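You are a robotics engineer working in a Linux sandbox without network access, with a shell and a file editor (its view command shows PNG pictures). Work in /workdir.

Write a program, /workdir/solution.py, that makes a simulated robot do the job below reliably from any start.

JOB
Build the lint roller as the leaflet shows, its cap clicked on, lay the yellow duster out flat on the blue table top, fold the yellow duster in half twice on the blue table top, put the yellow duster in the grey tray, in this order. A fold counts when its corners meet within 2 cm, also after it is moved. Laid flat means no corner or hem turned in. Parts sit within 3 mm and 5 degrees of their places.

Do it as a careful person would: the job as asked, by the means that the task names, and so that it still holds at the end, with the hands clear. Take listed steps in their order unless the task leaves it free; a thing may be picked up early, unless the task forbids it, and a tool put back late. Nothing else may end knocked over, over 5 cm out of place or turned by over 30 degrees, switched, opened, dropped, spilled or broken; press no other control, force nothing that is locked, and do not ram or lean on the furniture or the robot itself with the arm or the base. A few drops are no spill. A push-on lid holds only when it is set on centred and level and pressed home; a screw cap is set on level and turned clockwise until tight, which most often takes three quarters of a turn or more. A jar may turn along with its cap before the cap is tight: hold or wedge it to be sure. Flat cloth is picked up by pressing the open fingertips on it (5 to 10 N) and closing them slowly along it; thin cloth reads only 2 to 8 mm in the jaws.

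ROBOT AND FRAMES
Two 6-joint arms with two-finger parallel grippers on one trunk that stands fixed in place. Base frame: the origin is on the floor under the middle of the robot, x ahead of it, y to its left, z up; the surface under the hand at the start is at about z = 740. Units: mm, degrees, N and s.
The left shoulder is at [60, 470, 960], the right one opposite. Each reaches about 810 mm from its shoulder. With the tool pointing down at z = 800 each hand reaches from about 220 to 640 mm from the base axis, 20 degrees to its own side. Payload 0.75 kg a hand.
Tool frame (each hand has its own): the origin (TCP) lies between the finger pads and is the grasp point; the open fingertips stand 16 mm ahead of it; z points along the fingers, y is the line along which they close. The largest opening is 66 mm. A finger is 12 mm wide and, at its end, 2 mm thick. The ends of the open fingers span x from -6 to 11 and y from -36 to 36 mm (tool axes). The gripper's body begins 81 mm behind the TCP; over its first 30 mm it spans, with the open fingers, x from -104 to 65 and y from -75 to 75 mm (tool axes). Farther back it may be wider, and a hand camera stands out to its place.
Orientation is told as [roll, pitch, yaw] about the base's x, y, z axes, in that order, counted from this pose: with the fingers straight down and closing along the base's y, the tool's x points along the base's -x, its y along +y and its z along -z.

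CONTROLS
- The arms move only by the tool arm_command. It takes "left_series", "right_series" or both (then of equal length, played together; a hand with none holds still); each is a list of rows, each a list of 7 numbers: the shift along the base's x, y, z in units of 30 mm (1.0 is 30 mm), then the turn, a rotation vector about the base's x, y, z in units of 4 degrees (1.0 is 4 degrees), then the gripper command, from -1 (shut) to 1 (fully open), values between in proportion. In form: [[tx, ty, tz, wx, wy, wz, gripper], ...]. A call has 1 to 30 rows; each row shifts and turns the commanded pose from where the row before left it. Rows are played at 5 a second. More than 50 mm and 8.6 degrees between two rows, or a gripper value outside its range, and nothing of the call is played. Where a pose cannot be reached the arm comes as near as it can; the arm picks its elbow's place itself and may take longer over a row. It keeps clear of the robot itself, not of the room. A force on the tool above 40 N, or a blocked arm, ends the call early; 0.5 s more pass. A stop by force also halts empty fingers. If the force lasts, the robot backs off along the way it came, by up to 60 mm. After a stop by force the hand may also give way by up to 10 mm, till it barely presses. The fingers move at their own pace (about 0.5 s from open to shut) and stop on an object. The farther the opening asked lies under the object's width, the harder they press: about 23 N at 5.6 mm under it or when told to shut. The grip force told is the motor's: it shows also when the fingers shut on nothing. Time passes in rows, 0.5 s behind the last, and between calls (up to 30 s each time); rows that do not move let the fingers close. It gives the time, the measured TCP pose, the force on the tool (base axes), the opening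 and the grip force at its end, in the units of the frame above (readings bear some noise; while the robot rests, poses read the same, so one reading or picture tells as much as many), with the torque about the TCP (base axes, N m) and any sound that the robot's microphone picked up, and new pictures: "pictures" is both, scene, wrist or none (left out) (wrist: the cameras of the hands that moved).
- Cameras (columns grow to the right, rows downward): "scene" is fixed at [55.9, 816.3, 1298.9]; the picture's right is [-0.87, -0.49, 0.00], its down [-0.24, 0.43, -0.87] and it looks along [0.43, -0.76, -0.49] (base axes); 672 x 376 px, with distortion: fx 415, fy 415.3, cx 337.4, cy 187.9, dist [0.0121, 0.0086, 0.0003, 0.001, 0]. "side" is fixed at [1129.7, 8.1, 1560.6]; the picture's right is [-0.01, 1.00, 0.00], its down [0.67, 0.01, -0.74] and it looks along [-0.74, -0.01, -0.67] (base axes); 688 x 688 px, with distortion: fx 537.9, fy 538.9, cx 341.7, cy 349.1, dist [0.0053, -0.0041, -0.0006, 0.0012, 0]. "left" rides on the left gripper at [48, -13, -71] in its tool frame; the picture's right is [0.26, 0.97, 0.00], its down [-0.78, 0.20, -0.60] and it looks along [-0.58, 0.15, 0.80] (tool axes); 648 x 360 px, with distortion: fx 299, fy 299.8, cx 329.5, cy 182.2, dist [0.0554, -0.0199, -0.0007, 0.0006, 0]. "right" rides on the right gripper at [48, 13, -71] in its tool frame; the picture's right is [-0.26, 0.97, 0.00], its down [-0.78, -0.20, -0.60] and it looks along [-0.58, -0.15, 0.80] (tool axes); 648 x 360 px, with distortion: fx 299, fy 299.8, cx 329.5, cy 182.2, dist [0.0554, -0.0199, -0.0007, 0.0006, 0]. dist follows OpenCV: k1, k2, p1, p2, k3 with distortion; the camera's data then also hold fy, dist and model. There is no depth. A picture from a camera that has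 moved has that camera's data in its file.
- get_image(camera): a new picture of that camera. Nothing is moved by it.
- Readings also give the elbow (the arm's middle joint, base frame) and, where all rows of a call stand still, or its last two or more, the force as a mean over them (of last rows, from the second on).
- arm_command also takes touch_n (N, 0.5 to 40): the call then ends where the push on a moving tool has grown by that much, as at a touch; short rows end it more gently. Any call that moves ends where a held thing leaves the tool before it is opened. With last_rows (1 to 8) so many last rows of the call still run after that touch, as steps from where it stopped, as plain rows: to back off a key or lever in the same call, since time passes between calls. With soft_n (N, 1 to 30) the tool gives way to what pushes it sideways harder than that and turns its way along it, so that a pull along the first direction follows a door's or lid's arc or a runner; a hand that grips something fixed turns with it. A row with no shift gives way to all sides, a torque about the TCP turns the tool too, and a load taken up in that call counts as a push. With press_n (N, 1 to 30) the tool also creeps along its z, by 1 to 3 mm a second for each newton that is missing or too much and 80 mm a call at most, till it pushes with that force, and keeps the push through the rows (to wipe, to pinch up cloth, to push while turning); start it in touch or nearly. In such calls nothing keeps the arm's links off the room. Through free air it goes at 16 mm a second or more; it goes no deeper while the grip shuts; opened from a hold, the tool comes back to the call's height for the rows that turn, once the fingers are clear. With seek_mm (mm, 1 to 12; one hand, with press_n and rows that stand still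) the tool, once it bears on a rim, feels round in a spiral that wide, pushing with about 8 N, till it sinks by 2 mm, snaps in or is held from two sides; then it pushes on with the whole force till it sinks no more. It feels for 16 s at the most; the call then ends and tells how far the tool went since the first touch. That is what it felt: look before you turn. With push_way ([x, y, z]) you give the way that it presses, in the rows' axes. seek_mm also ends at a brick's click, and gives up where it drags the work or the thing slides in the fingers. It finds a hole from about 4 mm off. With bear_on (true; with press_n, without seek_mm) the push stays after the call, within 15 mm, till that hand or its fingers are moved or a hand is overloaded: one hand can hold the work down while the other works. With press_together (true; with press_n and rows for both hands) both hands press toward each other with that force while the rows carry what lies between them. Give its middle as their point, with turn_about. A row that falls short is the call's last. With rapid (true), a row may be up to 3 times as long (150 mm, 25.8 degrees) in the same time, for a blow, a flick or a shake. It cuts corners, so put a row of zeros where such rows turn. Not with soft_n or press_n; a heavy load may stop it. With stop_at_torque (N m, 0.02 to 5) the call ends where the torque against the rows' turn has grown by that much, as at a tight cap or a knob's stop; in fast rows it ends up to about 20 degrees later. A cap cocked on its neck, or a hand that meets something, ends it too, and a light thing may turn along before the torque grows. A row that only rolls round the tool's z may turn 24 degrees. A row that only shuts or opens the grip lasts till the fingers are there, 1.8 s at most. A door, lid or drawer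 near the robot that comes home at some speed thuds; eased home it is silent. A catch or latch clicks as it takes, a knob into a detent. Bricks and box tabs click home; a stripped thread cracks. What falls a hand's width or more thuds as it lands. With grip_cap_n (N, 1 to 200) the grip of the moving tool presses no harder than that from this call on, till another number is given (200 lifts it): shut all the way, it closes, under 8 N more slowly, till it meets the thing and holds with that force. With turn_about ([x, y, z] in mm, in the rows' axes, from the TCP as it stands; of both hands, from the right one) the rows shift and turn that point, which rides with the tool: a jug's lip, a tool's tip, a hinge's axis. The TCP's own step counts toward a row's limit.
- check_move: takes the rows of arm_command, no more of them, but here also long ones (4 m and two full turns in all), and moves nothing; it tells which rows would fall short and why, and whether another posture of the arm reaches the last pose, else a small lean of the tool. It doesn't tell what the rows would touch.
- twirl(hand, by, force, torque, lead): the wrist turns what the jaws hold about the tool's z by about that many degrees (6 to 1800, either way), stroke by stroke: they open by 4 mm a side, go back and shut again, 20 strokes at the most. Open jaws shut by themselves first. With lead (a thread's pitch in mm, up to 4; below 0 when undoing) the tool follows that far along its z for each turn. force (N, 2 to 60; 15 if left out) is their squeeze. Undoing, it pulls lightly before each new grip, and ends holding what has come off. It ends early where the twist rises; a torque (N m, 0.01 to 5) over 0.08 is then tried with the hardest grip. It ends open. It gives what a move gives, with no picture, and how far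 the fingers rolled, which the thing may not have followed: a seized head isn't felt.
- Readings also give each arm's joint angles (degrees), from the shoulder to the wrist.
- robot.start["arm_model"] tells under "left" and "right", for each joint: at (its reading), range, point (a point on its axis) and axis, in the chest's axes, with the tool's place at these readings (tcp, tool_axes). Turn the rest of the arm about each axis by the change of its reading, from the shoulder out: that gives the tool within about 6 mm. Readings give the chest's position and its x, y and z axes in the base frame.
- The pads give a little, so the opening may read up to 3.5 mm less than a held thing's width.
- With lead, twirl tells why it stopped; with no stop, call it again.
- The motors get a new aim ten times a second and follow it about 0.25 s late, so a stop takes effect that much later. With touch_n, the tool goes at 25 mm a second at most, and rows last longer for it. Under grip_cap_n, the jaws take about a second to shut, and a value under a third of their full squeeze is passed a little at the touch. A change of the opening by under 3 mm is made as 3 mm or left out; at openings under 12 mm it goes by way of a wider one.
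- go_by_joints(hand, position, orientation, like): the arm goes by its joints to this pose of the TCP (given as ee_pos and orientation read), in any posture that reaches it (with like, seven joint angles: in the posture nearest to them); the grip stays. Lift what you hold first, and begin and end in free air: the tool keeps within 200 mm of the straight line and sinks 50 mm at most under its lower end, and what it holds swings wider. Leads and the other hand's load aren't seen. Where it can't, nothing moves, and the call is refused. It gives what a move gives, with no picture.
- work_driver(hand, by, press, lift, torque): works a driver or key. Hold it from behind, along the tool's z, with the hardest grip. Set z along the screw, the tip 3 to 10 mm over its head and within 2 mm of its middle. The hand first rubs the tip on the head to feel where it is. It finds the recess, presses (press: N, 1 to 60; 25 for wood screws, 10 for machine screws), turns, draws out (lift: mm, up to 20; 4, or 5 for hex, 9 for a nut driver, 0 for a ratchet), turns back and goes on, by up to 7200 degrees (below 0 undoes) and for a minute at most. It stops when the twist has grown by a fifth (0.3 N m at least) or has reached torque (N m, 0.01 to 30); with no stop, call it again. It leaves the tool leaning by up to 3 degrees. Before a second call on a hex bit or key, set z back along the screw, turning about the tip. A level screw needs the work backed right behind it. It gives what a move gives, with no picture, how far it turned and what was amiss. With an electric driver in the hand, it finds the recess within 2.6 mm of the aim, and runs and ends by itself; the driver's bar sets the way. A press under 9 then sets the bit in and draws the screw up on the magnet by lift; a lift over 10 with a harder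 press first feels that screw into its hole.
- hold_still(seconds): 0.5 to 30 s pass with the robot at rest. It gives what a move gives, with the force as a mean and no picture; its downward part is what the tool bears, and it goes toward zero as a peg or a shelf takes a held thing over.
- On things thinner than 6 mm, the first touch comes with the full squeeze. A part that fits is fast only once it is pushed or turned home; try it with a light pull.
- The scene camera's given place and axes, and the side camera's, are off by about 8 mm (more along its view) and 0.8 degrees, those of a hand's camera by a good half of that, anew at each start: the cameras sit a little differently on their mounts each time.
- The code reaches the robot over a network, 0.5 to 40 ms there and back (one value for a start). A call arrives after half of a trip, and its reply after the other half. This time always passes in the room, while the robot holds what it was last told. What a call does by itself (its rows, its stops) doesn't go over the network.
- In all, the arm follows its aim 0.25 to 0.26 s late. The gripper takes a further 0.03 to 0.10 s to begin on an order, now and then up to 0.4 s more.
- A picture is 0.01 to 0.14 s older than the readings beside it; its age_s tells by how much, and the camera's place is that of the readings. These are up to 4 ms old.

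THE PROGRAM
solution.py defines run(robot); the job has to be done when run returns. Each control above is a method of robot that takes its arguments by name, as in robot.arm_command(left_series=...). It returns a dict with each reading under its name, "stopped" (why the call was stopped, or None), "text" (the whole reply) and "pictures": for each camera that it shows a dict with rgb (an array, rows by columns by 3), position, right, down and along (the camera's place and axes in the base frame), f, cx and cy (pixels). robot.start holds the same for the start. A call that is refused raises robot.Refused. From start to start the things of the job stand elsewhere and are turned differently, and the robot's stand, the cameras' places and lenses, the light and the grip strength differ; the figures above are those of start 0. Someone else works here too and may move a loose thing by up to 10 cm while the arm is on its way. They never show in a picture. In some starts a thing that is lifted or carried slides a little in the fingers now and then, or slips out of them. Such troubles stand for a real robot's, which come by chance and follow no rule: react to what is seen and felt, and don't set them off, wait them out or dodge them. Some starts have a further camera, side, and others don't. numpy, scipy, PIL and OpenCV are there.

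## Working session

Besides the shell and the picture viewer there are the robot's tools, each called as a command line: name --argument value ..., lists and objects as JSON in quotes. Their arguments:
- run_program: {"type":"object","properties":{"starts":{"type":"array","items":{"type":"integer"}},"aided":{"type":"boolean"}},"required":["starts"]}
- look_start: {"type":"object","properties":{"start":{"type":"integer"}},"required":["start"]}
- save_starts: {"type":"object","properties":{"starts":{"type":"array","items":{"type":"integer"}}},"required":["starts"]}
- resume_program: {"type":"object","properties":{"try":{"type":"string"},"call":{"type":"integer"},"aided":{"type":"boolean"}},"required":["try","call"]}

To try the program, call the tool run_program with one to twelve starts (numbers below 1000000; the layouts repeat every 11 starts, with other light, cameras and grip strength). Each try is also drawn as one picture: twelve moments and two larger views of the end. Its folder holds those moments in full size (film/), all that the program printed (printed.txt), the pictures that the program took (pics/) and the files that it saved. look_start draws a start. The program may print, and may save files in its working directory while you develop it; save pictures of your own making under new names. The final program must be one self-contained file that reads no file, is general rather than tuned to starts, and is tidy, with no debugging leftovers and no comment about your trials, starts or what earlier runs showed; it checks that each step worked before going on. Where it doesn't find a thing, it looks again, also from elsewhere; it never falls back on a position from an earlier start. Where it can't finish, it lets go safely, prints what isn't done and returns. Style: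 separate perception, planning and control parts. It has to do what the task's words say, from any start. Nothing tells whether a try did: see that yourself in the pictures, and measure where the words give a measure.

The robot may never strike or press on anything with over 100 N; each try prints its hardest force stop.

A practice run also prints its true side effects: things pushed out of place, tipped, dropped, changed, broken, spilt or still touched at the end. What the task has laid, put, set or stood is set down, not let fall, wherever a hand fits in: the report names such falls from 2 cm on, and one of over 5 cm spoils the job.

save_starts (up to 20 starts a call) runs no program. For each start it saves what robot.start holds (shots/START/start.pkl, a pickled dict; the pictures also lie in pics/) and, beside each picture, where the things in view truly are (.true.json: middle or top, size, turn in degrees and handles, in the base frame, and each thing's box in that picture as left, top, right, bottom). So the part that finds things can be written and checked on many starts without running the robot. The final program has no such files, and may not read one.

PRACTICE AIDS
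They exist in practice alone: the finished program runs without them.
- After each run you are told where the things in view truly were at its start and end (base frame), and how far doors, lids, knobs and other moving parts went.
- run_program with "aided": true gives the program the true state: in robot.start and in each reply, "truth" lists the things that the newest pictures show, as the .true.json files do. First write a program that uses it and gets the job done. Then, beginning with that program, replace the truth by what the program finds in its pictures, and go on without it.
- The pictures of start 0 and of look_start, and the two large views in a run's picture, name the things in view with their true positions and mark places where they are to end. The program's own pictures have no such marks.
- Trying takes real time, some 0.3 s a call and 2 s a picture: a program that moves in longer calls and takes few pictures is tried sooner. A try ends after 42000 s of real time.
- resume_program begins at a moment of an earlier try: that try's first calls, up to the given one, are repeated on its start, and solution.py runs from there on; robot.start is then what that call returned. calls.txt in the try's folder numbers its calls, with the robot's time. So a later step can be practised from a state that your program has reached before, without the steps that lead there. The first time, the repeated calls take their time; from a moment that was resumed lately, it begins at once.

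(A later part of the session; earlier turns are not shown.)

```bash
cd /workdir && cat src/d_cloth.py src/f_control.py && sed -n '/cloth\|duster/,$p' src/e_planning.py | sed -n '1,400p' | tail -n 260
```

```text
# ======================================================================================
# Perception: the duster
# ======================================================================================

CLOTH_SIZE = 350.0
CLOTH_Z = TABLE_Z + 1.5
CLOTH_AREA = (150, -660), (790, 440)
# Red lines divide the duster into six strips each way.
LINE_SPACING = CLOTH_SIZE / 6


class Silhouette:
    """Where the views show the duster over the table; what any of them shows bare is left out."""

    def __init__(self, views, low, high, pitch, z=CLOTH_Z):
        grid = level_grid(low, high, z, pitch)
        self.low, self.pitch = grid[0, 0, :2], pitch
        cloth, bare = np.zeros((2, *grid.shape[:2]), np.float32)
        for view in views:
            pixels, yellow = view.project(grid), view.colours["yellow"]
            cloth = np.maximum(cloth, view.sample(yellow * view.free, pixels))
            bare = np.maximum(bare, view.sample((1 - yellow) * view.free * np.maximum(
                view.colours["table"], view.colours["lit"]), pixels))
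        mask = cv2.morphologyEx(((cloth > 0.5) & (bare < 0.5)).astype(np.uint8), cv2.MORPH_OPEN, np.ones((2, 2)))
        contours = cv2.findContours(mask, cv2.RETR_EXTERNAL, cv2.CHAIN_APPROX_NONE)[0]
        contour = max(contours, key=cv2.contourArea, default=np.zeros((1, 1, 2), np.int32))
        self.mask = cv2.drawContours(np.zeros_like(mask), [contour], 0, 1, -1)
        self.depth = pitch * (cv2.distanceTransform(self.mask, cv2.DIST_L2, 5) - 0.5)
        self.area = pitch ** 2 * cv2.contourArea(contour)
        columns, rows = contour[:, 0].T
        self.rim = grid[rows, columns, :2]
        # Where the rim has no bare table next to it, the duster may go on out of sight.
        size = 2 * int(np.ceil(5 / pitch)) + 1
        self.sure = cv2.dilate(bare, np.ones((size, size), np.uint8))[rows, columns] > 0.5
        self.views,self.grid=views,grid #D

    def inside(self, points):
        """How far the points lie within the rim."""
        cells = ((points - self.low) / self.pitch).astype(np.float32).reshape(len(points), -1, 2)
        return cv2.remap(self.depth, cells[..., 1], cells[..., 0], cv2.INTER_LINEAR).reshape(points.shape[:-1])

    def centre(self):
        return self.low + self.pitch * np.argwhere(self.mask).mean(0)

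    def tip(self, way):
        """The point of the rim that lies farthest along a direction."""
        return self.rim[(self.rim @ way).argmax()]

    def corners(self):
        """The corners, counterclockwise, of the four straight lines that fit the rim best."""
        corners = cv2.boxPoints(cv2.minAreaRect(self.rim.astype(np.float32))).astype(float)
        corners = corners[np.argsort([heading(corner - corners.mean(0)) for corner in corners])]
        for reach in (25, 10, 5):
            lines = []
            for a, b in zip(corners, np.roll(corners, -1, 0)):
                share = (self.rim - a) @ (b - a) / norm(b - a) ** 2
                points = self.rim[self.sure & (distance_to_segment(self.rim, a, b) < reach) & (np.abs(share - 0.5) < 0.46)]
                points = points if len(points) > 10 else np.array([a, b])
                dx, dy, x, y = cv2.fitLine(points.astype(np.float32), cv2.DIST_HUBER, 1.0, 0.01, 0.01).ravel()
                lines.append([dy, -dx, dx * y - dy * x])
            meets = np.cross(np.roll(lines, 1, 0), lines)
            if np.abs(meets[:, 2]).min() < 0.5:
                break
            corners = meets[:, :2] / meets[:, 2:]
        return corners


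def sides_of(corners):
    return norm(np.roll(corners, -1, 0) - corners)


def rim_faults(silhouette, corners):
    """How far the worst corner is cut off, and how far the rim strays from the sides between the corners."""
    rim = silhouette.rim[silhouette.sure]
    stray = np.min([distance_to_segment(rim, a, b) for a, b in zip(corners, np.roll(corners, -1, 0))], 0)
    return max(norm(rim - corner).min() for corner in corners), np.percentile(stray, 99)


def side_along(corners, direction):
    """The side of a rectangle, as a vector, that points most nearly in a direction."""
    return max(np.roll(corners, -1, 0) - corners, key=lambda side: unit(side) @ direction)


def cloth_pixels(view, place, azimuth, alongs, acrosses, z):
    """The pixels of a grid on the cloth round a place: rows along the azimuth, columns across it."""
    points = place + alongs[:, None, None] * toward(azimuth) + acrosses[:, None] * toward(azimuth + 90)
    return view.project(np.insert(points, 2, z, 2))


def find_edge(view, place, azimuth, z):
    """How far from a place, along the azimuth, the duster begins; None if that doesn't show."""
    alongs = np.arange(-45, 20, 0.5)
    pixels = cloth_pixels(view, place, azimuth, alongs, np.arange(-12.0, 13), z)
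    yellow = view.colours["yellow"] * np.maximum(view.free, view.colours["lit"])
    steps = view.sample(yellow - (1 - yellow) * np.maximum(view.free, view.colours["table"]), pixels).mean(1)
    edge = np.cumsum(steps).argmin()
    return alongs[edge] if steps[:edge].sum() < -5 and steps[edge:].sum() > 10 else None


def find_corner(view, guess, ways, z=CLOTH_Z + 2):
    """The duster's corner near a guessed place, from which its sides run two given ways; None if it doesn't show."""
    def fit(start):
        edges = [find_edge(view, start + 12 * a + 16 * b, heading(a), z) for a, b in (ways, ways[::-1])]
        return None if None in edges else start + sum((12 + edge) * way for edge, way in zip(edges, ways))

    for shift in sorted(product((0, 22, -22), repeat=2), key=norm):
        corner = fit(guess + np.array(shift) @ ways)
        if corner is not None:
            better = fit(corner)
            return corner if better is None else better
    return None


def find_line(view, place, way, alongs, z=CLOTH_Z):
    """At which of some distances from a place a red line crosses a given way on the duster; None if none shows."""
    redness = np.log((view.smooth[..., 0] + 8) / (view.smooth[..., 1] + 8))
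    pixels = [np.hstack([cloth_pixels(view, place, heading(way), alongs + side + more, np.arange(-24.0, 25, 1 + more // 50), z)
                         for more in (0, LINE_SPACING)]) for side in (0, -5, 5)]
    here, *beside = (view.sample(redness, p) for p in pixels)
    weight = np.min([view.sample(view.colours["yellow"] * view.free, p) for p in pixels], 0)
    ridge = (here - 0.25 * np.min(beside, 0) - 0.75 * np.max(beside, 0)) * weight
    strength = np.convolve(ridge.sum(1) / np.maximum(weight.sum(1), 10), np.ones(5) / 5, "same")
    LAST[0]=round(strength.max(),3) #D
    return alongs[strength.argmax()] if strength.max() > 0.02 else None


# ======================================================================================
# Control
# ======================================================================================

class Rig:
    """Moves the hands to true poses and takes their pictures.

    Every move starts from where the tool is read to be, so the joints' lag never adds up.
    """

    # How far the command of each joint must turn back before friction lets the joint follow.
    DEAD_BAND = np.array([0.6, 0.9, 0.9, 0.1, 0.1, 0.1])

    def __init__(self, robot):
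        self.robot, self.reply = robot, robot.start
        self.arms = {hand: Arm(hand) for hand in HANDS}
        self.openings = {hand: OPEN if self.width(hand) > 60 else SHUT for hand in HANDS}
        self.ways = {hand: np.zeros(6) for hand in HANDS}
        self.held = dict.fromkeys(HANDS)
        self.heard = []
        self.scene = Scene()

    def pose(self, hand):
        return self.arms[hand].corrected(*self.arms[hand].reading(self.reply))

    def tips(self, hand):
        return self.pose(hand).to_world(TIPS)

    def width(self, hand):
        return self.reply[hand + "_grip_width"]

    def force(self, hand):
        return np.array(self.reply.get(hand + "_mean force", self.reply[hand + "_force"]))

    def torque(self, hand):
        return np.array(self.reply[hand + "_ft_torque"])

    def _rows(self, hand, path, count, opening, gradually):
        arm = self.arms[hand]
        angles = [arm.joints(pose) - arm.offsets for pose in [self.pose(hand)] + list(path)]
        told, first_ways, turning = [arm.pose(angles[0])], self.ways[hand], angles[0]
        for q in angles[1:]:
            moved = np.abs(q - turning) > 0.04
            self.ways[hand] = np.where(moved, np.sign(q - turning), self.ways[hand])
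            turning = np.where(moved, q, turning)
            told.append(arm.pose(q + (self.ways[hand] - first_ways) * self.DEAD_BAND / 2))
        told += told[-1:] * (count - len(path))
        last = self.openings[hand] = self.openings[hand] if opening is None else opening
        first = self.width(hand) if gradually else last
        return np.array([np.r_[(b.p - a.p) / 30, rotvec(b.R @ a.R.T) / 4, width / 33 - 1]
                         for a, b, width in zip(told, told[1:], np.linspace(first, last, count))])

    def play(self, paths, rest=1, opening=None, gradually=False, **options):
        """Lead the hands along their paths, one pose a row. Returns why it was stopped, if it was.

        The fingers go to the opening at once, or gradually over all the rows.
        """
        count = max(map(len, paths.values())) + rest
        rows = {hand: self._rows(hand, path, count, opening, gradually) for hand, path in paths.items()}
        # Rows that are longer than the robot takes are split.
        parts = 1 + int(max(max(norm(r[:, :3]).max() / 1.62, norm(r[:, 3:6]).max() / 2.1) for r in rows.values()))
        rows = {hand: np.repeat(r / np.r_[[parts] * 6, 1], parts, 0).tolist() for hand, r in rows.items()}
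        for first in range(0, count * parts, 30):
            series = {hand + "_series": r[first:first + 30] for hand, r in rows.items()}
            self.reply = self.robot.arm_command(**series, **options)
            self.heard.append(str(self.reply.get("heard", "")))
            if self.reply["stopped"]:
                break
        self.scene.arms = {hand: arm.capsules(self.pose(hand)) for hand, arm in self.arms.items()}
        return self.reply["stopped"]

    def move_all(self, goals, pace=40.0, **options):
        return self.play({hand: straight(self.pose(hand), goal, pace) for hand, goal in goals.items()}, **options)

    def move(self, hand, goal, pace=40.0, **options):
        return self.move_all({hand: goal}, pace, **options)

    def shift(self, hand, by, **options):
        return self.move(hand, self.pose(hand).shifted(by), **options)

    def grip(self, hands, opening, rest=2, **options):
        return self.play(dict.fromkeys(hands, []), rest, opening, **options)

    def travel(self, hand, goal, **options):
        """Go to a pose that may be far off, clear of the things on the table. Returns why it was stopped, if it was."""
        arm, held = self.arms[hand], self.held[hand]
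        points = hand_points(arm, self.width(hand), held)
        for _ in range(3):
            path = plan_route(self.scene, arm, self.pose(hand), goal, points, 28.0 if held else 38.0)
            stopped = self.play({hand: path}, **options)
            if stopped or norm(self.pose(hand).p - goal.p) < 35:
                break
            note('travel short',hand,self.pose(hand).p,goal.p) #D
        return stopped

    def lead(self, stops, pace=25.0, **options):
        """Lead the tips of one or both hands in step through their stops."""
        paths = plan_lead(self.arms, {hand: self.pose(hand) for hand in stops}, stops, pace)
        r=self.play(paths, **options) #D
        for h in stops: #D
            if norm(self.tips(h)-stops[h][-1].p)>22: note('SHORT',h,self.tips(h),stops[h][-1].p) #D
        return r #D
        return self.play(paths, **options)

    def settle(self, hand, goal, within=1.0, tries=8):
        """Take up the joints' friction until the tool is at the goal."""
        for _ in range(tries):
            step = self.pose(hand).step_to(goal)
            if norm(step[:3]) < within and norm(step[3:]) < within:
                return
            self.move(hand, goal, rest=0)

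    def look(self, hand, **options):
        """A picture of the hand's camera, once the arm is at rest."""
        self.play({hand: []}, pictures="wrist", **options)
        return View(self.arms[hand], self.reply["pictures"][hand], self.reply)
    poses = (tips_at(at_height(place, TABLE_Z), tool_axes(azimuth, lean)) for lean in leans)
    return next((pose for pose in poses if suits(scene, arm, pose)), None)


def lean_of(pose):
    return np.degrees(np.arccos(np.clip(-pose.R[2, 2], -1, 1)))


def plan_pinch(scene, arm, silhouette, tip, azimuths):
    """The tool's pose that pinches the cloth as near to a tip of it as there is room for, or None.

    Both fingertips are to stand on the cloth; where it is narrow, they may stand astride of it.
    """
    offsets = np.moveaxis(np.mgrid[-70:71:2.0, -70:71:2.0], 0, -1).reshape(-1, 2)
    costs = []
    for azimuth in azimuths:
        feet = np.array([x * toward(azimuth) + y * (PINCH_OPENING / 2 + 1) * toward(azimuth + 90)
                         for y in (0, -1, 1) for x in (-4, 4)])
        depths = silhouette.inside(tip + offsets[:, None] + feet)
        margin, astride = depths.min(1), np.where(depths[:, :2].min(1) > 5, 50, np.inf)
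        costs.append(norm(offsets) + np.where(margin < 2, astride, 4 * np.maximum(6 - margin, 0)))
    turns = np.abs(np.subtract.outer(azimuths, azimuths))
    costs = np.array(costs) + 0.03 * np.abs(azimuths - np.mean(azimuths))[:, None]
    best_cost, best = np.inf, None
    for _ in range(150):
        turn, spot = np.unravel_index(costs.argmin(), costs.shape)
        if costs[turn, spot] >= best_cost:
            break
        pose = plan_stance(scene, arm, tip + offsets[spot], azimuths[turn])
        if pose is not None and costs[turn, spot] + 0.25 * lean_of(pose) < best_cost:
            best_cost, best = costs[turn, spot] + 0.25 * lean_of(pose), pose
        costs[np.ix_(turns[turn] < 15, norm(offsets - offsets[spot]) < 5)] = np.inf
    return best


def within_reach(arm, point, axes):
    """The tool's pose with its tips at a point, tipped outward from the axes no more than the reach asks."""
    side = at_height(toward(arm.outward(point) - 90), 0)
    low, high = 0.0, 85 - lean_of(Pose(point, axes))
    if arm.at_ease(tips_at(point, axes)):
        return tips_at(point, axes)
    for _ in range(9):
        tilt = (low + high) / 2
        low, high = (low, tilt) if arm.at_ease(tips_at(point, rot(tilt * side) @ axes)) else (tilt, high)
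    return tips_at(point, rot(high * side) @ axes)


def given_room(scene, arm, stop, way):
    """A stop of the shut fingers, moved along a way by as little as keeps the hand clear of the things on the table."""
    scene, points = copy(scene), hand_points(arm, 4)
    scene.arms = {}
    return max((stop.shifted(by * way) for by in range(0, 61, 10)),
               key=lambda moved: min(scene.room(arm, within_reach(arm, *moved), points), 18) - 0.05 * norm(moved.p - stop.p))


def plan_lead(arms, starts, stops, pace):
    """Paths on which the hands' tips go in step from stop to stop; a stop is a pose of the tips."""
    fine = {hand: [starts[hand]] for hand in stops}
    lasts = {hand: Pose(starts[hand].to_world(TIPS), starts[hand].R) for hand in stops}
    for goals in zip(*stops.values()):
        goals = dict(zip(stops, goals))
        count = max(len(straight(lasts[hand], goals[hand], 4, 1)) for hand in stops)
        for hand, share in product(stops, np.arange(1, count + 1) / count):
            fine[hand].append(within_reach(arms[hand], *between(lasts[hand], goals[hand], share)))
        lasts = goals
    steps = np.array([[a.step_to(b) for a, b in zip(path, path[1:])] for path in fine.values()])
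    rows = np.r_[0, np.cumsum(np.maximum(norm(steps[..., :3]) / pace, norm(steps[..., 3:]) / 5.5).max(0))]
    picked = np.interp(np.linspace(0, rows[-1], int(rows[-1]) + 2)[1:], rows, np.arange(len(rows)))
    return {hand: [between(path[int(k)], path[int(np.ceil(k))], k % 1) for k in picked] for hand, path in fine.items()}


# The free square of the table: the x of its near side and the y of its middle.
Ground = namedtuple("Ground", "near middle")
# From this x on, an upright hand that lays a hem down stays clear of the robot's base.
EASY_NEAR = 240


def plan_ground(scene):
    """The square beside the tray that leaves the most room to the tray, the other things and the table's edge."""
    first = scene.tray.p[1] + (TRAY_SIZE + CLOTH_SIZE) / 2
    square = box_points((0, CLOTH_SIZE), (-CLOTH_SIZE / 2, CLOTH_SIZE / 2), (CLOTH_Z, CLOTH_Z))

    def crowding(ground):
        others = scene.distance(square + [*ground, 0], ["tray"]).min()
        return ((40 - ground.middle + first) ** 2 + 2 * max(35 - others, 0) ** 2 + max(EASY_NEAR - ground.near, 0) ** 2
                + 4 * max(scene.front + 25 - ground.near, 0) ** 2)

    return min((Ground(near, first + gap) for near in range(206, 281, 2) for gap in range(14, 39, 2)), key=crowding)


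class Line(namedtuple("Line", "centre angle span")):
    """A level line between the hands: its middle, its heading from the right hand to the left, and its length."""

    def end(self, hand):
        return self.centre + SIDES[hand] * self.span / 2 * toward(self.angle)

    def shifted(self, by):
        return self._replace(centre=self.centre + by)

    def inward(self, hand):
        return self.angle + 90 * (1 + SIDES[hand])

    def azimuth(self, hand):
        """On a long line the hands face each other; on a short one they stand back to back."""
        return self.inward(hand) + 180 * (self.span < CLOTH_SIZE / 2)

    def lean(self, hand):
        """The lean at which a hand keeps clear of the other."""
        return 0 if self.span > CLOTH_SIZE / 2 else {"left": -10, "right": -8}[hand]

    def stops(self, way, steps):
        """For both hands, a stop for each step: a shift along the way and a height over the table."""
        return {hand: [Pose(at_height(self.end(hand) + shift * way, TABLE_Z + height),
                            tool_axes(self.azimuth(hand), self.lean(hand))) for shift, height in steps] for hand in HANDS}


def leans_apart(span):
    """The leans that keep two hands apart that face each other over a span."""
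    return [lean for lean in LEANS if toward(lean) @ [115, -112] < span / 2 - 32] or LEANS[-1:]


def line_through(ends):
    left, right = (ends[hand][:2] for hand in HANDS)
    return Line((left + right) / 2, heading(left - right), norm(left - right))


# The thickness of the cloth under a pressing fingertip.
LAYER = 0.95
# The duster is carried by a flap along an edge: its width for one layer, for two and for four.
FLAPS = {1: 28.0, 2: 35.0, 4: 32.0}
EDGE_OPENINGS = {1: 44.0, 2: 48.0, 4: 46.0}
# How far from the corners the hands take an edge of the open duster and the end of the strip, whose fold is on the right.
MARGINS = {1: {"left": 13, "right": 18}, 2: {"left": 30, "right": 24}}
# The least x of an edge that a hand can take; a nearer one is first drawn ahead from so far within the duster.
NEAREST_EDGE = 278.0
DRAW_DEPTH = 120.0
# Before they carry the near edge over, the hands draw it back to this x. The higher they hold it, the nearer the far edge comes.
DRAW_BACK = 185.0
FAR_EDGES = {110: 480, 150: 455, 190: 428}
# The outer layer falls behind in the second fold, so the first leaves it this much ahead at the end that is carried.
STAGGER = 6.0
# A flap is stroked flat at this height over the table, with the fingers this far open.
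SWEEP_HEIGHT = 11.0
SWEEP_OPENING = 26.0


def ease_of(scene, arms, stops, apart=True):
    """How well both hands get through their stops: the least of their room and leeway, and their arms' distance."""
    worst = np.inf
    for places in zip(*stops.values()):
        poses = {hand: within_reach(arms[hand], *place) for hand, place in zip(stops, places)}
        scene.arms = {hand: arms[hand].capsules(pose) for hand, pose in poses.items() if apart}
        for (hand, pose), place in zip(poses.items(), places):
            arm, tipped = arms[hand], norm(rotvec(pose.R @ place.R.T))
            worst = min(worst, scene.room(arm, pose, hand_points(arm, 10)[::3]) - 8, 2 * arm.leeway(pose) - 6, 60 - tipped)
    return worst


def step_tilt(layers, inward, opening):
    """The turn that lets the inner fingertip stand on some layers of cloth while the outer one is on the table."""
    return rot(np.degrees(np.arcsin(LAYER * layers / max(opening, 10 + 2 * layers))) * at_height(toward(heading(inward) - 90), 0))


def edge_stance(edge, inward, layers, azimuth, lean):
    """The tool's pose with one fingertip a flap's width within an edge of the duster and the other on the table outside."""
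    return tips_at(at_height(edge + (FLAPS[layers] - EDGE_OPENINGS[layers] / 2) * inward, TABLE_Z),
                   step_tilt(layers / 2, inward, EDGE_OPENINGS[layers]) @ tool_axes(azimuth, lean))


def scooping(start, inward, layers):
    """The poses on which the outer fingertip slides along the table, as the fingers shut evenly, up to the inner one."""
    first = EDGE_OPENINGS[layers]
    axes = step_tilt(layers, inward, first).T @ start.R
    return [tips_at(start.to_world(TIPS) + at_height((first - opening) * 0.58 * inward, 0), step_tilt(layers, inward, opening) @ axes)
            for opening in np.linspace(first, 0, int(first / 2.3))[1:]]


def end_of(corners, way):
    """The two corners of a rectangle that lie farthest along a way, by the hand on whose side they lie."""
    return dict(zip(HANDS, sorted(corners[np.argsort(corners @ way)[2:]], key=lambda corner: -corner[1])))


def grip_line(ends, margins):
    """The line between the points at which the hands take an edge with given ends."""
    along = toward(line_through(ends).angle)
    return line_through({hand: ends[hand] - side * margins[hand] * along for hand, side in SIDES.items()})


def plan_edge_grip(scene, arm, edge, inward, layers, azimuth, lean=0):
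    """The pose, as near as can be to a given lean, in which a hand can take a point of the duster's edge; or None."""
    scene = copy(scene)
    scene.arms = {}
    poses = (edge_stance(edge, inward, layers, azimuth, lean + more) for more in LEANS)
    return next((pose for pose in poses if suits(scene, arm, pose)), None)


def too_near_by(line):
    return max(NEAREST_EDGE - min(line.end(hand)[0] for hand in HANDS), 0)


def landing_line(ends, overhangs, span, gain):
    """Where to set down a carried edge so that its corners come to lie on the ends of the far edge."""
    way = toward(line_through(ends).angle - 90)
    line = line_through({hand: ends[hand] - (overhangs[hand][0] + gain) * way for hand in HANDS})
    # Where the right end is a fold, only the corners on the left have to meet.
    spare = line.span - span - overhangs["left"][1] - overhangs["right"][1]
    inset = overhangs["left"][1] + (spare + STAGGER if span > CLOTH_SIZE / 2 else 0)
    return Line(line.end("left") - (inset + span / 2) * toward(line.angle), line.angle, span)


def plan_draw_back(scene, arms, line, way):
    """The least height at which to draw a held edge back so that it can be laid on the far edge, and the ease of that."""
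    scene, options = copy(scene), []
    scene.arms = {}
    for height, far in FAR_EDGES.items():
        steps = [((x - line.centre[0]) / way[0], z) for x, z in ((DRAW_BACK, height), (far - 35, 11), (far + 10, 11))]
        options.append((height, min(ease_of(scene, arms, line.stops(way, steps), False), 0)))
    return max(options, key=lambda option: option[1])


def can_fold_strip(scene, arms, centre, way):
    """Whether a strip that lies along a way, give or take a little, can be taken at its near end and carried over."""
    scene, across = copy(scene), toward(heading(way) + 90)
    scene.arms = {}
    for miss in product((-7, 7), repeat=2):
        ends = {hand: centre + miss - CLOTH_SIZE / 2 * way + side * CLOTH_SIZE / 4 * across for hand, side in SIDES.items()}
        line = grip_line(ends, MARGINS[2])
        line = line.shifted(too_near_by(line) * way)
        if not all(suits(scene, arms[hand], edge_stance(line.end(hand), way, 2, line.azimuth(hand), 0)) for hand in HANDS):
            return False
    return plan_draw_back(scene, arms, line, way)[1] > -8


def pinwheel(start, goal, grips):
    """The stops on which two fingertips turn the strip from one line to another, each at a corner that leads."""
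    lines = [Line(*(a + share * (b - a) for a, b in zip(start, goal))) for share in np.linspace(0, 1, 10)]
    return {hand: [Pose(at_height(line.centre + side * (grips[0] * toward(line.angle) + grips[1] * toward(line.angle + 90)),
                                  TABLE_Z + 3), tool_axes(line.angle - 180, 0)) for line in lines]
            for hand, side in SIDES.items()}


def plan_turn(scene, arms, strip):
    """Where to turn the strip so that it can be folded again, and the hands' stops on the way there; or None."""
    scene, options = copy(scene), []
    for angle, x, y in product(range(168, 193, 6), range(390, 470, 10), range(-115, -10, 10)):
        goal = Line(np.array([x, y]), angle, CLOTH_SIZE)
        cloth = goal.centre + np.array([CLOTH_SIZE / 2 * (a * toward(angle) + b * toward(angle + 90))
                                        for a in (-1, 0, 1) for b in np.linspace(-0.5, 0.5, 7)])
        gap = min(scene.distance(np.insert(cloth, 2, CLOTH_Z, 1)).min(), cloth[:, 0].min() - scene.front + 30)
        options.append((max(20 - gap, 0) ** 2 + norm(goal.centre - [415, -55]) + 2 * abs(angle - 180), goal))
    best = -np.inf, None
    for _, goal in sorted(options, key=lambda option: option[0])[:20]:
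        if can_fold_strip(scene, arms, goal.centre, toward(goal.angle + 180)):
            for grips in ((115, 65), (100, 60)):
                stops = pinwheel(strip, goal, grips)
                best = max(best, (ease_of(scene, arms, stops), (goal.centre, stops)), key=lambda pair: pair[0])
                LAST[0]=max(best[0],-999) #D
                if best[0] > 0:
                    return best[1]
    return best[1]
```

```bash
cd /workdir && cat dev/cl.py dev/x_all.py dev/x_n1.py dev/x_r1.py; cat mk.sh lay.sh dev/r.sh
```

```text
def duster(rig,cam='side',tag=''):
    rig.robot.get_image(camera='side' if 'side' in rig.robot.start['pictures'] else 'scene'); t=SPY[0].truth.get('duster')
    if t is None: note(tag); return np.zeros((4,3))
    note(tag,[[int(x) for x in c] for c in t['own_corners']],'open',t['lies_open'],'top',t['top_z'],{k:v for k,v in t.items() if k not in('name','centre','corners','top_z','own_corners','lies_open')} or '')
    return np.array(t['own_corners'])
def START(): return int(os.getcwd().split('start')[-1])
def show(sil,tag,marks=(),corners=True):
    im=np.zeros((*sil.mask.shape,3),np.float32); w=np.zeros(sil.mask.shape,np.float32)
    for v in sil.views:
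        px=v.project(sil.grid); ray=unit(sil.grid-v.camera.p); k=v.sample(v.free.astype(np.float32),px)*ray[...,2]**2
        better=k>w; im[better]=v.sample(v.smooth,px)[better]; w=np.maximum(w,k)
    s=2 if sil.pitch>=1 else 1
    im=cv2.resize((255*(im/255)**0.8).astype(np.uint8),None,fx=s,fy=s,interpolation=cv2.INTER_CUBIC); f=lambda p:tuple(int(round(u)) for u in ((np.asarray(p)[:2]-sil.low)/sil.pitch+.5)[::-1]*s)
    for p,k in zip(sil.rim[::3],sil.sure[::3]): im[f(p)[::-1][0]%im.shape[0],f(p)[::-1][1]%im.shape[1]]=(0,0,255) if k else (255,0,255)
    for p in marks: cv2.circle(im,f(p),3,(255,0,0),-1)
    if corners and 'duster' in SPY[0].truth:
        for p in SPY[0].truth['duster']['own_corners']: cv2.circle(im,f(p),5,(0,255,0),1)
    if sil.pitch>1.5 and sil.area>0:
        c=f(sil.centre()); im=cv2.getRectSubPix(im,(520,520),c)
    cv2.imwrite(f'sil_{SPY[0].n:03d}_{tag}.png',im[::-1,::-1,::-1])
def RUN(): return int(os.getcwd().split('/')[-1].split('_')[0])
def own(rig):
    rig.robot.get_image(camera='side'); return np.array(SPY[0].truth['duster']['own_corners'])[:,:2]
LIMIT=4500
def budget():
    if time.time()-SPY[0].t0>LIMIT: raise Failure('dev time limit')
def gaps(rig,tag):
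    c=duster(rig,tag=tag); note('GAPS',np.sort(norm(c[:,None,:2]-c[None,:,:2])[np.triu_indices(4,1)]).round(),'rel',(c-c.mean(0)).round().astype(int).tolist()); return c
def closeup(rig,tag):
    c=gaps(rig,tag).mean(0)[:2]
    if c[0]>0: gaze(rig,'right',[c+[-20,-20] if tag=='=FOLD2' else c+[20,-20]],240,15); note('closeup')
def main(rig,spy):
    try:
        for done in do_job(rig): note('DONE',done)
    except Failure: traceback.print_exc(limit=-2,file=sys.stdout)
    clear_hands(rig)
def main(rig,spy):
    V=dict(ck='036_start58/ck_flat',steps='1u2t',centre=None); V.update(VARIANT); globals().update({k:v for k,v in V.items() if k.isupper()})
    restore(rig,f'/workdir/runs/{V["ck"]}.pkl'); centre=np.array(V['centre']) if V['centre'] else own(rig).mean(0)
    try:
        if 'p' in V['steps']:
            # push the flat duster forward by pinching its far part
            c=own(rig); ends=end_of(c,toward(0)); line=line_through({h:ends[h]+[-120,-14*SIDES[h]] for h in HANDS})
            poses={h:plan_stance(rig.scene,rig.arms[h],line.end(h),-90) for h in HANDS}
            for h in HANDS: rig.travel(h,backed_off(poses[h],42),opening=PINCH_OPENING)
            touch_down(rig,poses); rig.move_all({h:rig.pose(h).shifted([V.get('push',34),0,0]) for h in HANDS},4,**PRESS)
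            rig.move_all({h:backed_off(rig.pose(h),60) for h in HANDS},10); park(rig); checkpoint(rig,'flat'); centre=duster(rig,tag='pushed')[:,:2].mean(0)
        if '1' in V['steps']: centre=fold(rig,centre,1); checkpoint(rig,'fold1'); note(centre); gaps(rig,'=FOLD1')
        if 'L' in V['steps']:
            line=line_between(rig)._replace(span=V['span']); overhangs={h:np.array(o) for h,o in zip(HANDS,V['over'])}; ends={h:np.array(o,float) for h,o in zip(HANDS,V['ends'])}
            centre=line_through(lay_on(rig,line,overhangs,ends,FLAP_GAINS[2])).centre-[87,0]; checkpoint(rig,'fold2'); note(centre); gaps(rig,'=FOLD2')
        if 'u' in V['steps']: centre=turn_strip(rig,centre); checkpoint(rig,'turned'); note(centre); gaps(rig,'=TURNED')
        if '2' in V['steps']: centre=fold(rig,centre,2); checkpoint(rig,'fold2'); note(centre); gaps(rig,'=FOLD2')
        if 't' in V['steps']: put_in_tray(rig,centre); gaps(rig,'=TRAY')
    except Setback as e: note('SETBACK',e)
def main(rig,spy):
    V=dict(ck=None,n=None,open=46,back=10,stroke=50,roll=3,side=(3,8),way=0,mode='iron'); V.update(VARIANT)
    restore(rig,f'/workdir/runs/{V["ck"]}.pkl'); spy.n=V['n']; way=toward(V['way']); W=at_height(way,0); across=at_height(toward(V['way']+90),0)
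    starts={h:Pose(rig.tips(h),rig.pose(h).R) for h in HANDS}
    def rel(tag):
        c=duster(rig,tag='')
        note('  >>',tag,{h:[(p-at_height(starts[h].p,740)).round().astype(int).tolist() for p in c if norm(p[:2]-starts[h].p[:2])<90] for h in HANDS},[(rig.tips(h)-at_height(starts[h].p,740)).round() for h in HANDS])
    rel('landed')
    rig.move_all({h:rig.pose(h).shifted(V['open']/2*W) for h in HANDS},3,rest=0,opening=V['open'],gradually=True)
    [rig.look(h) for h in HANDS]; rel('opened')
    rig.move_all({h:rig.pose(h).shifted(40*UP-4*W) for h in HANDS},8,rest=0); rel('lifted')
    tilt=rot(-V['roll']*across)
    poses={h:tips_at(at_height(starts[h].p,TABLE_Z+3)-V['back']*W+SIDES[h]*s*across,tilt@starts[h].R) for h,s in zip(HANDS,V['side'])}
    rig.move_all({h:p.shifted(45*UP) for h,p in poses.items()},opening=SHUT,rest=3)
    [rig.look(h) for h in HANDS]
    touch_down(rig,poses); [rig.look(h,**PRESS) for h in HANDS]; rel('pinned')
    rig.move_all({h:rig.pose(h).shifted(V['stroke']/2*W) for h in HANDS},2,rest=0,opening=V['stroke'],gradually=True,**PRESS)
    [rig.look(h,**PRESS) for h in HANDS]; rel('ironed')
    unload(rig,HANDS,PRESS); rig.move_all({h:rig.pose(h).shifted(30*UP) for h in HANDS},10,rest=0)
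    [rig.look(h) for h in HANDS]; rel('end')
#!/bin/sh
cd /workdir && cat dev/cl.py "$1" > dev/_x.py && python3 build.py dev/_x.py && python3 -c "compile(open('/workdir/solution.py').read(),'s','exec')" && echo built
#!/bin/sh
cd /workdir; (echo "VARIANT=$1"; cat ${2:-dev/x_lay.py}) > dev/_v.py; ./mk.sh dev/_v.py
#!/bin/sh
cd /workdir; R=$(ls runs | tail -1); grep -aE "${3:->>|Error|stop}" runs/$R/out.txt | sed -E 's/array//g; s/ t=[0-9]+ rt=[0-9]+//' | cut -c1-220; python3 dev/tagpics.py $R "${4:-main}" ${1:-4} : left,right ${2:-100,150,550,360}; date
```

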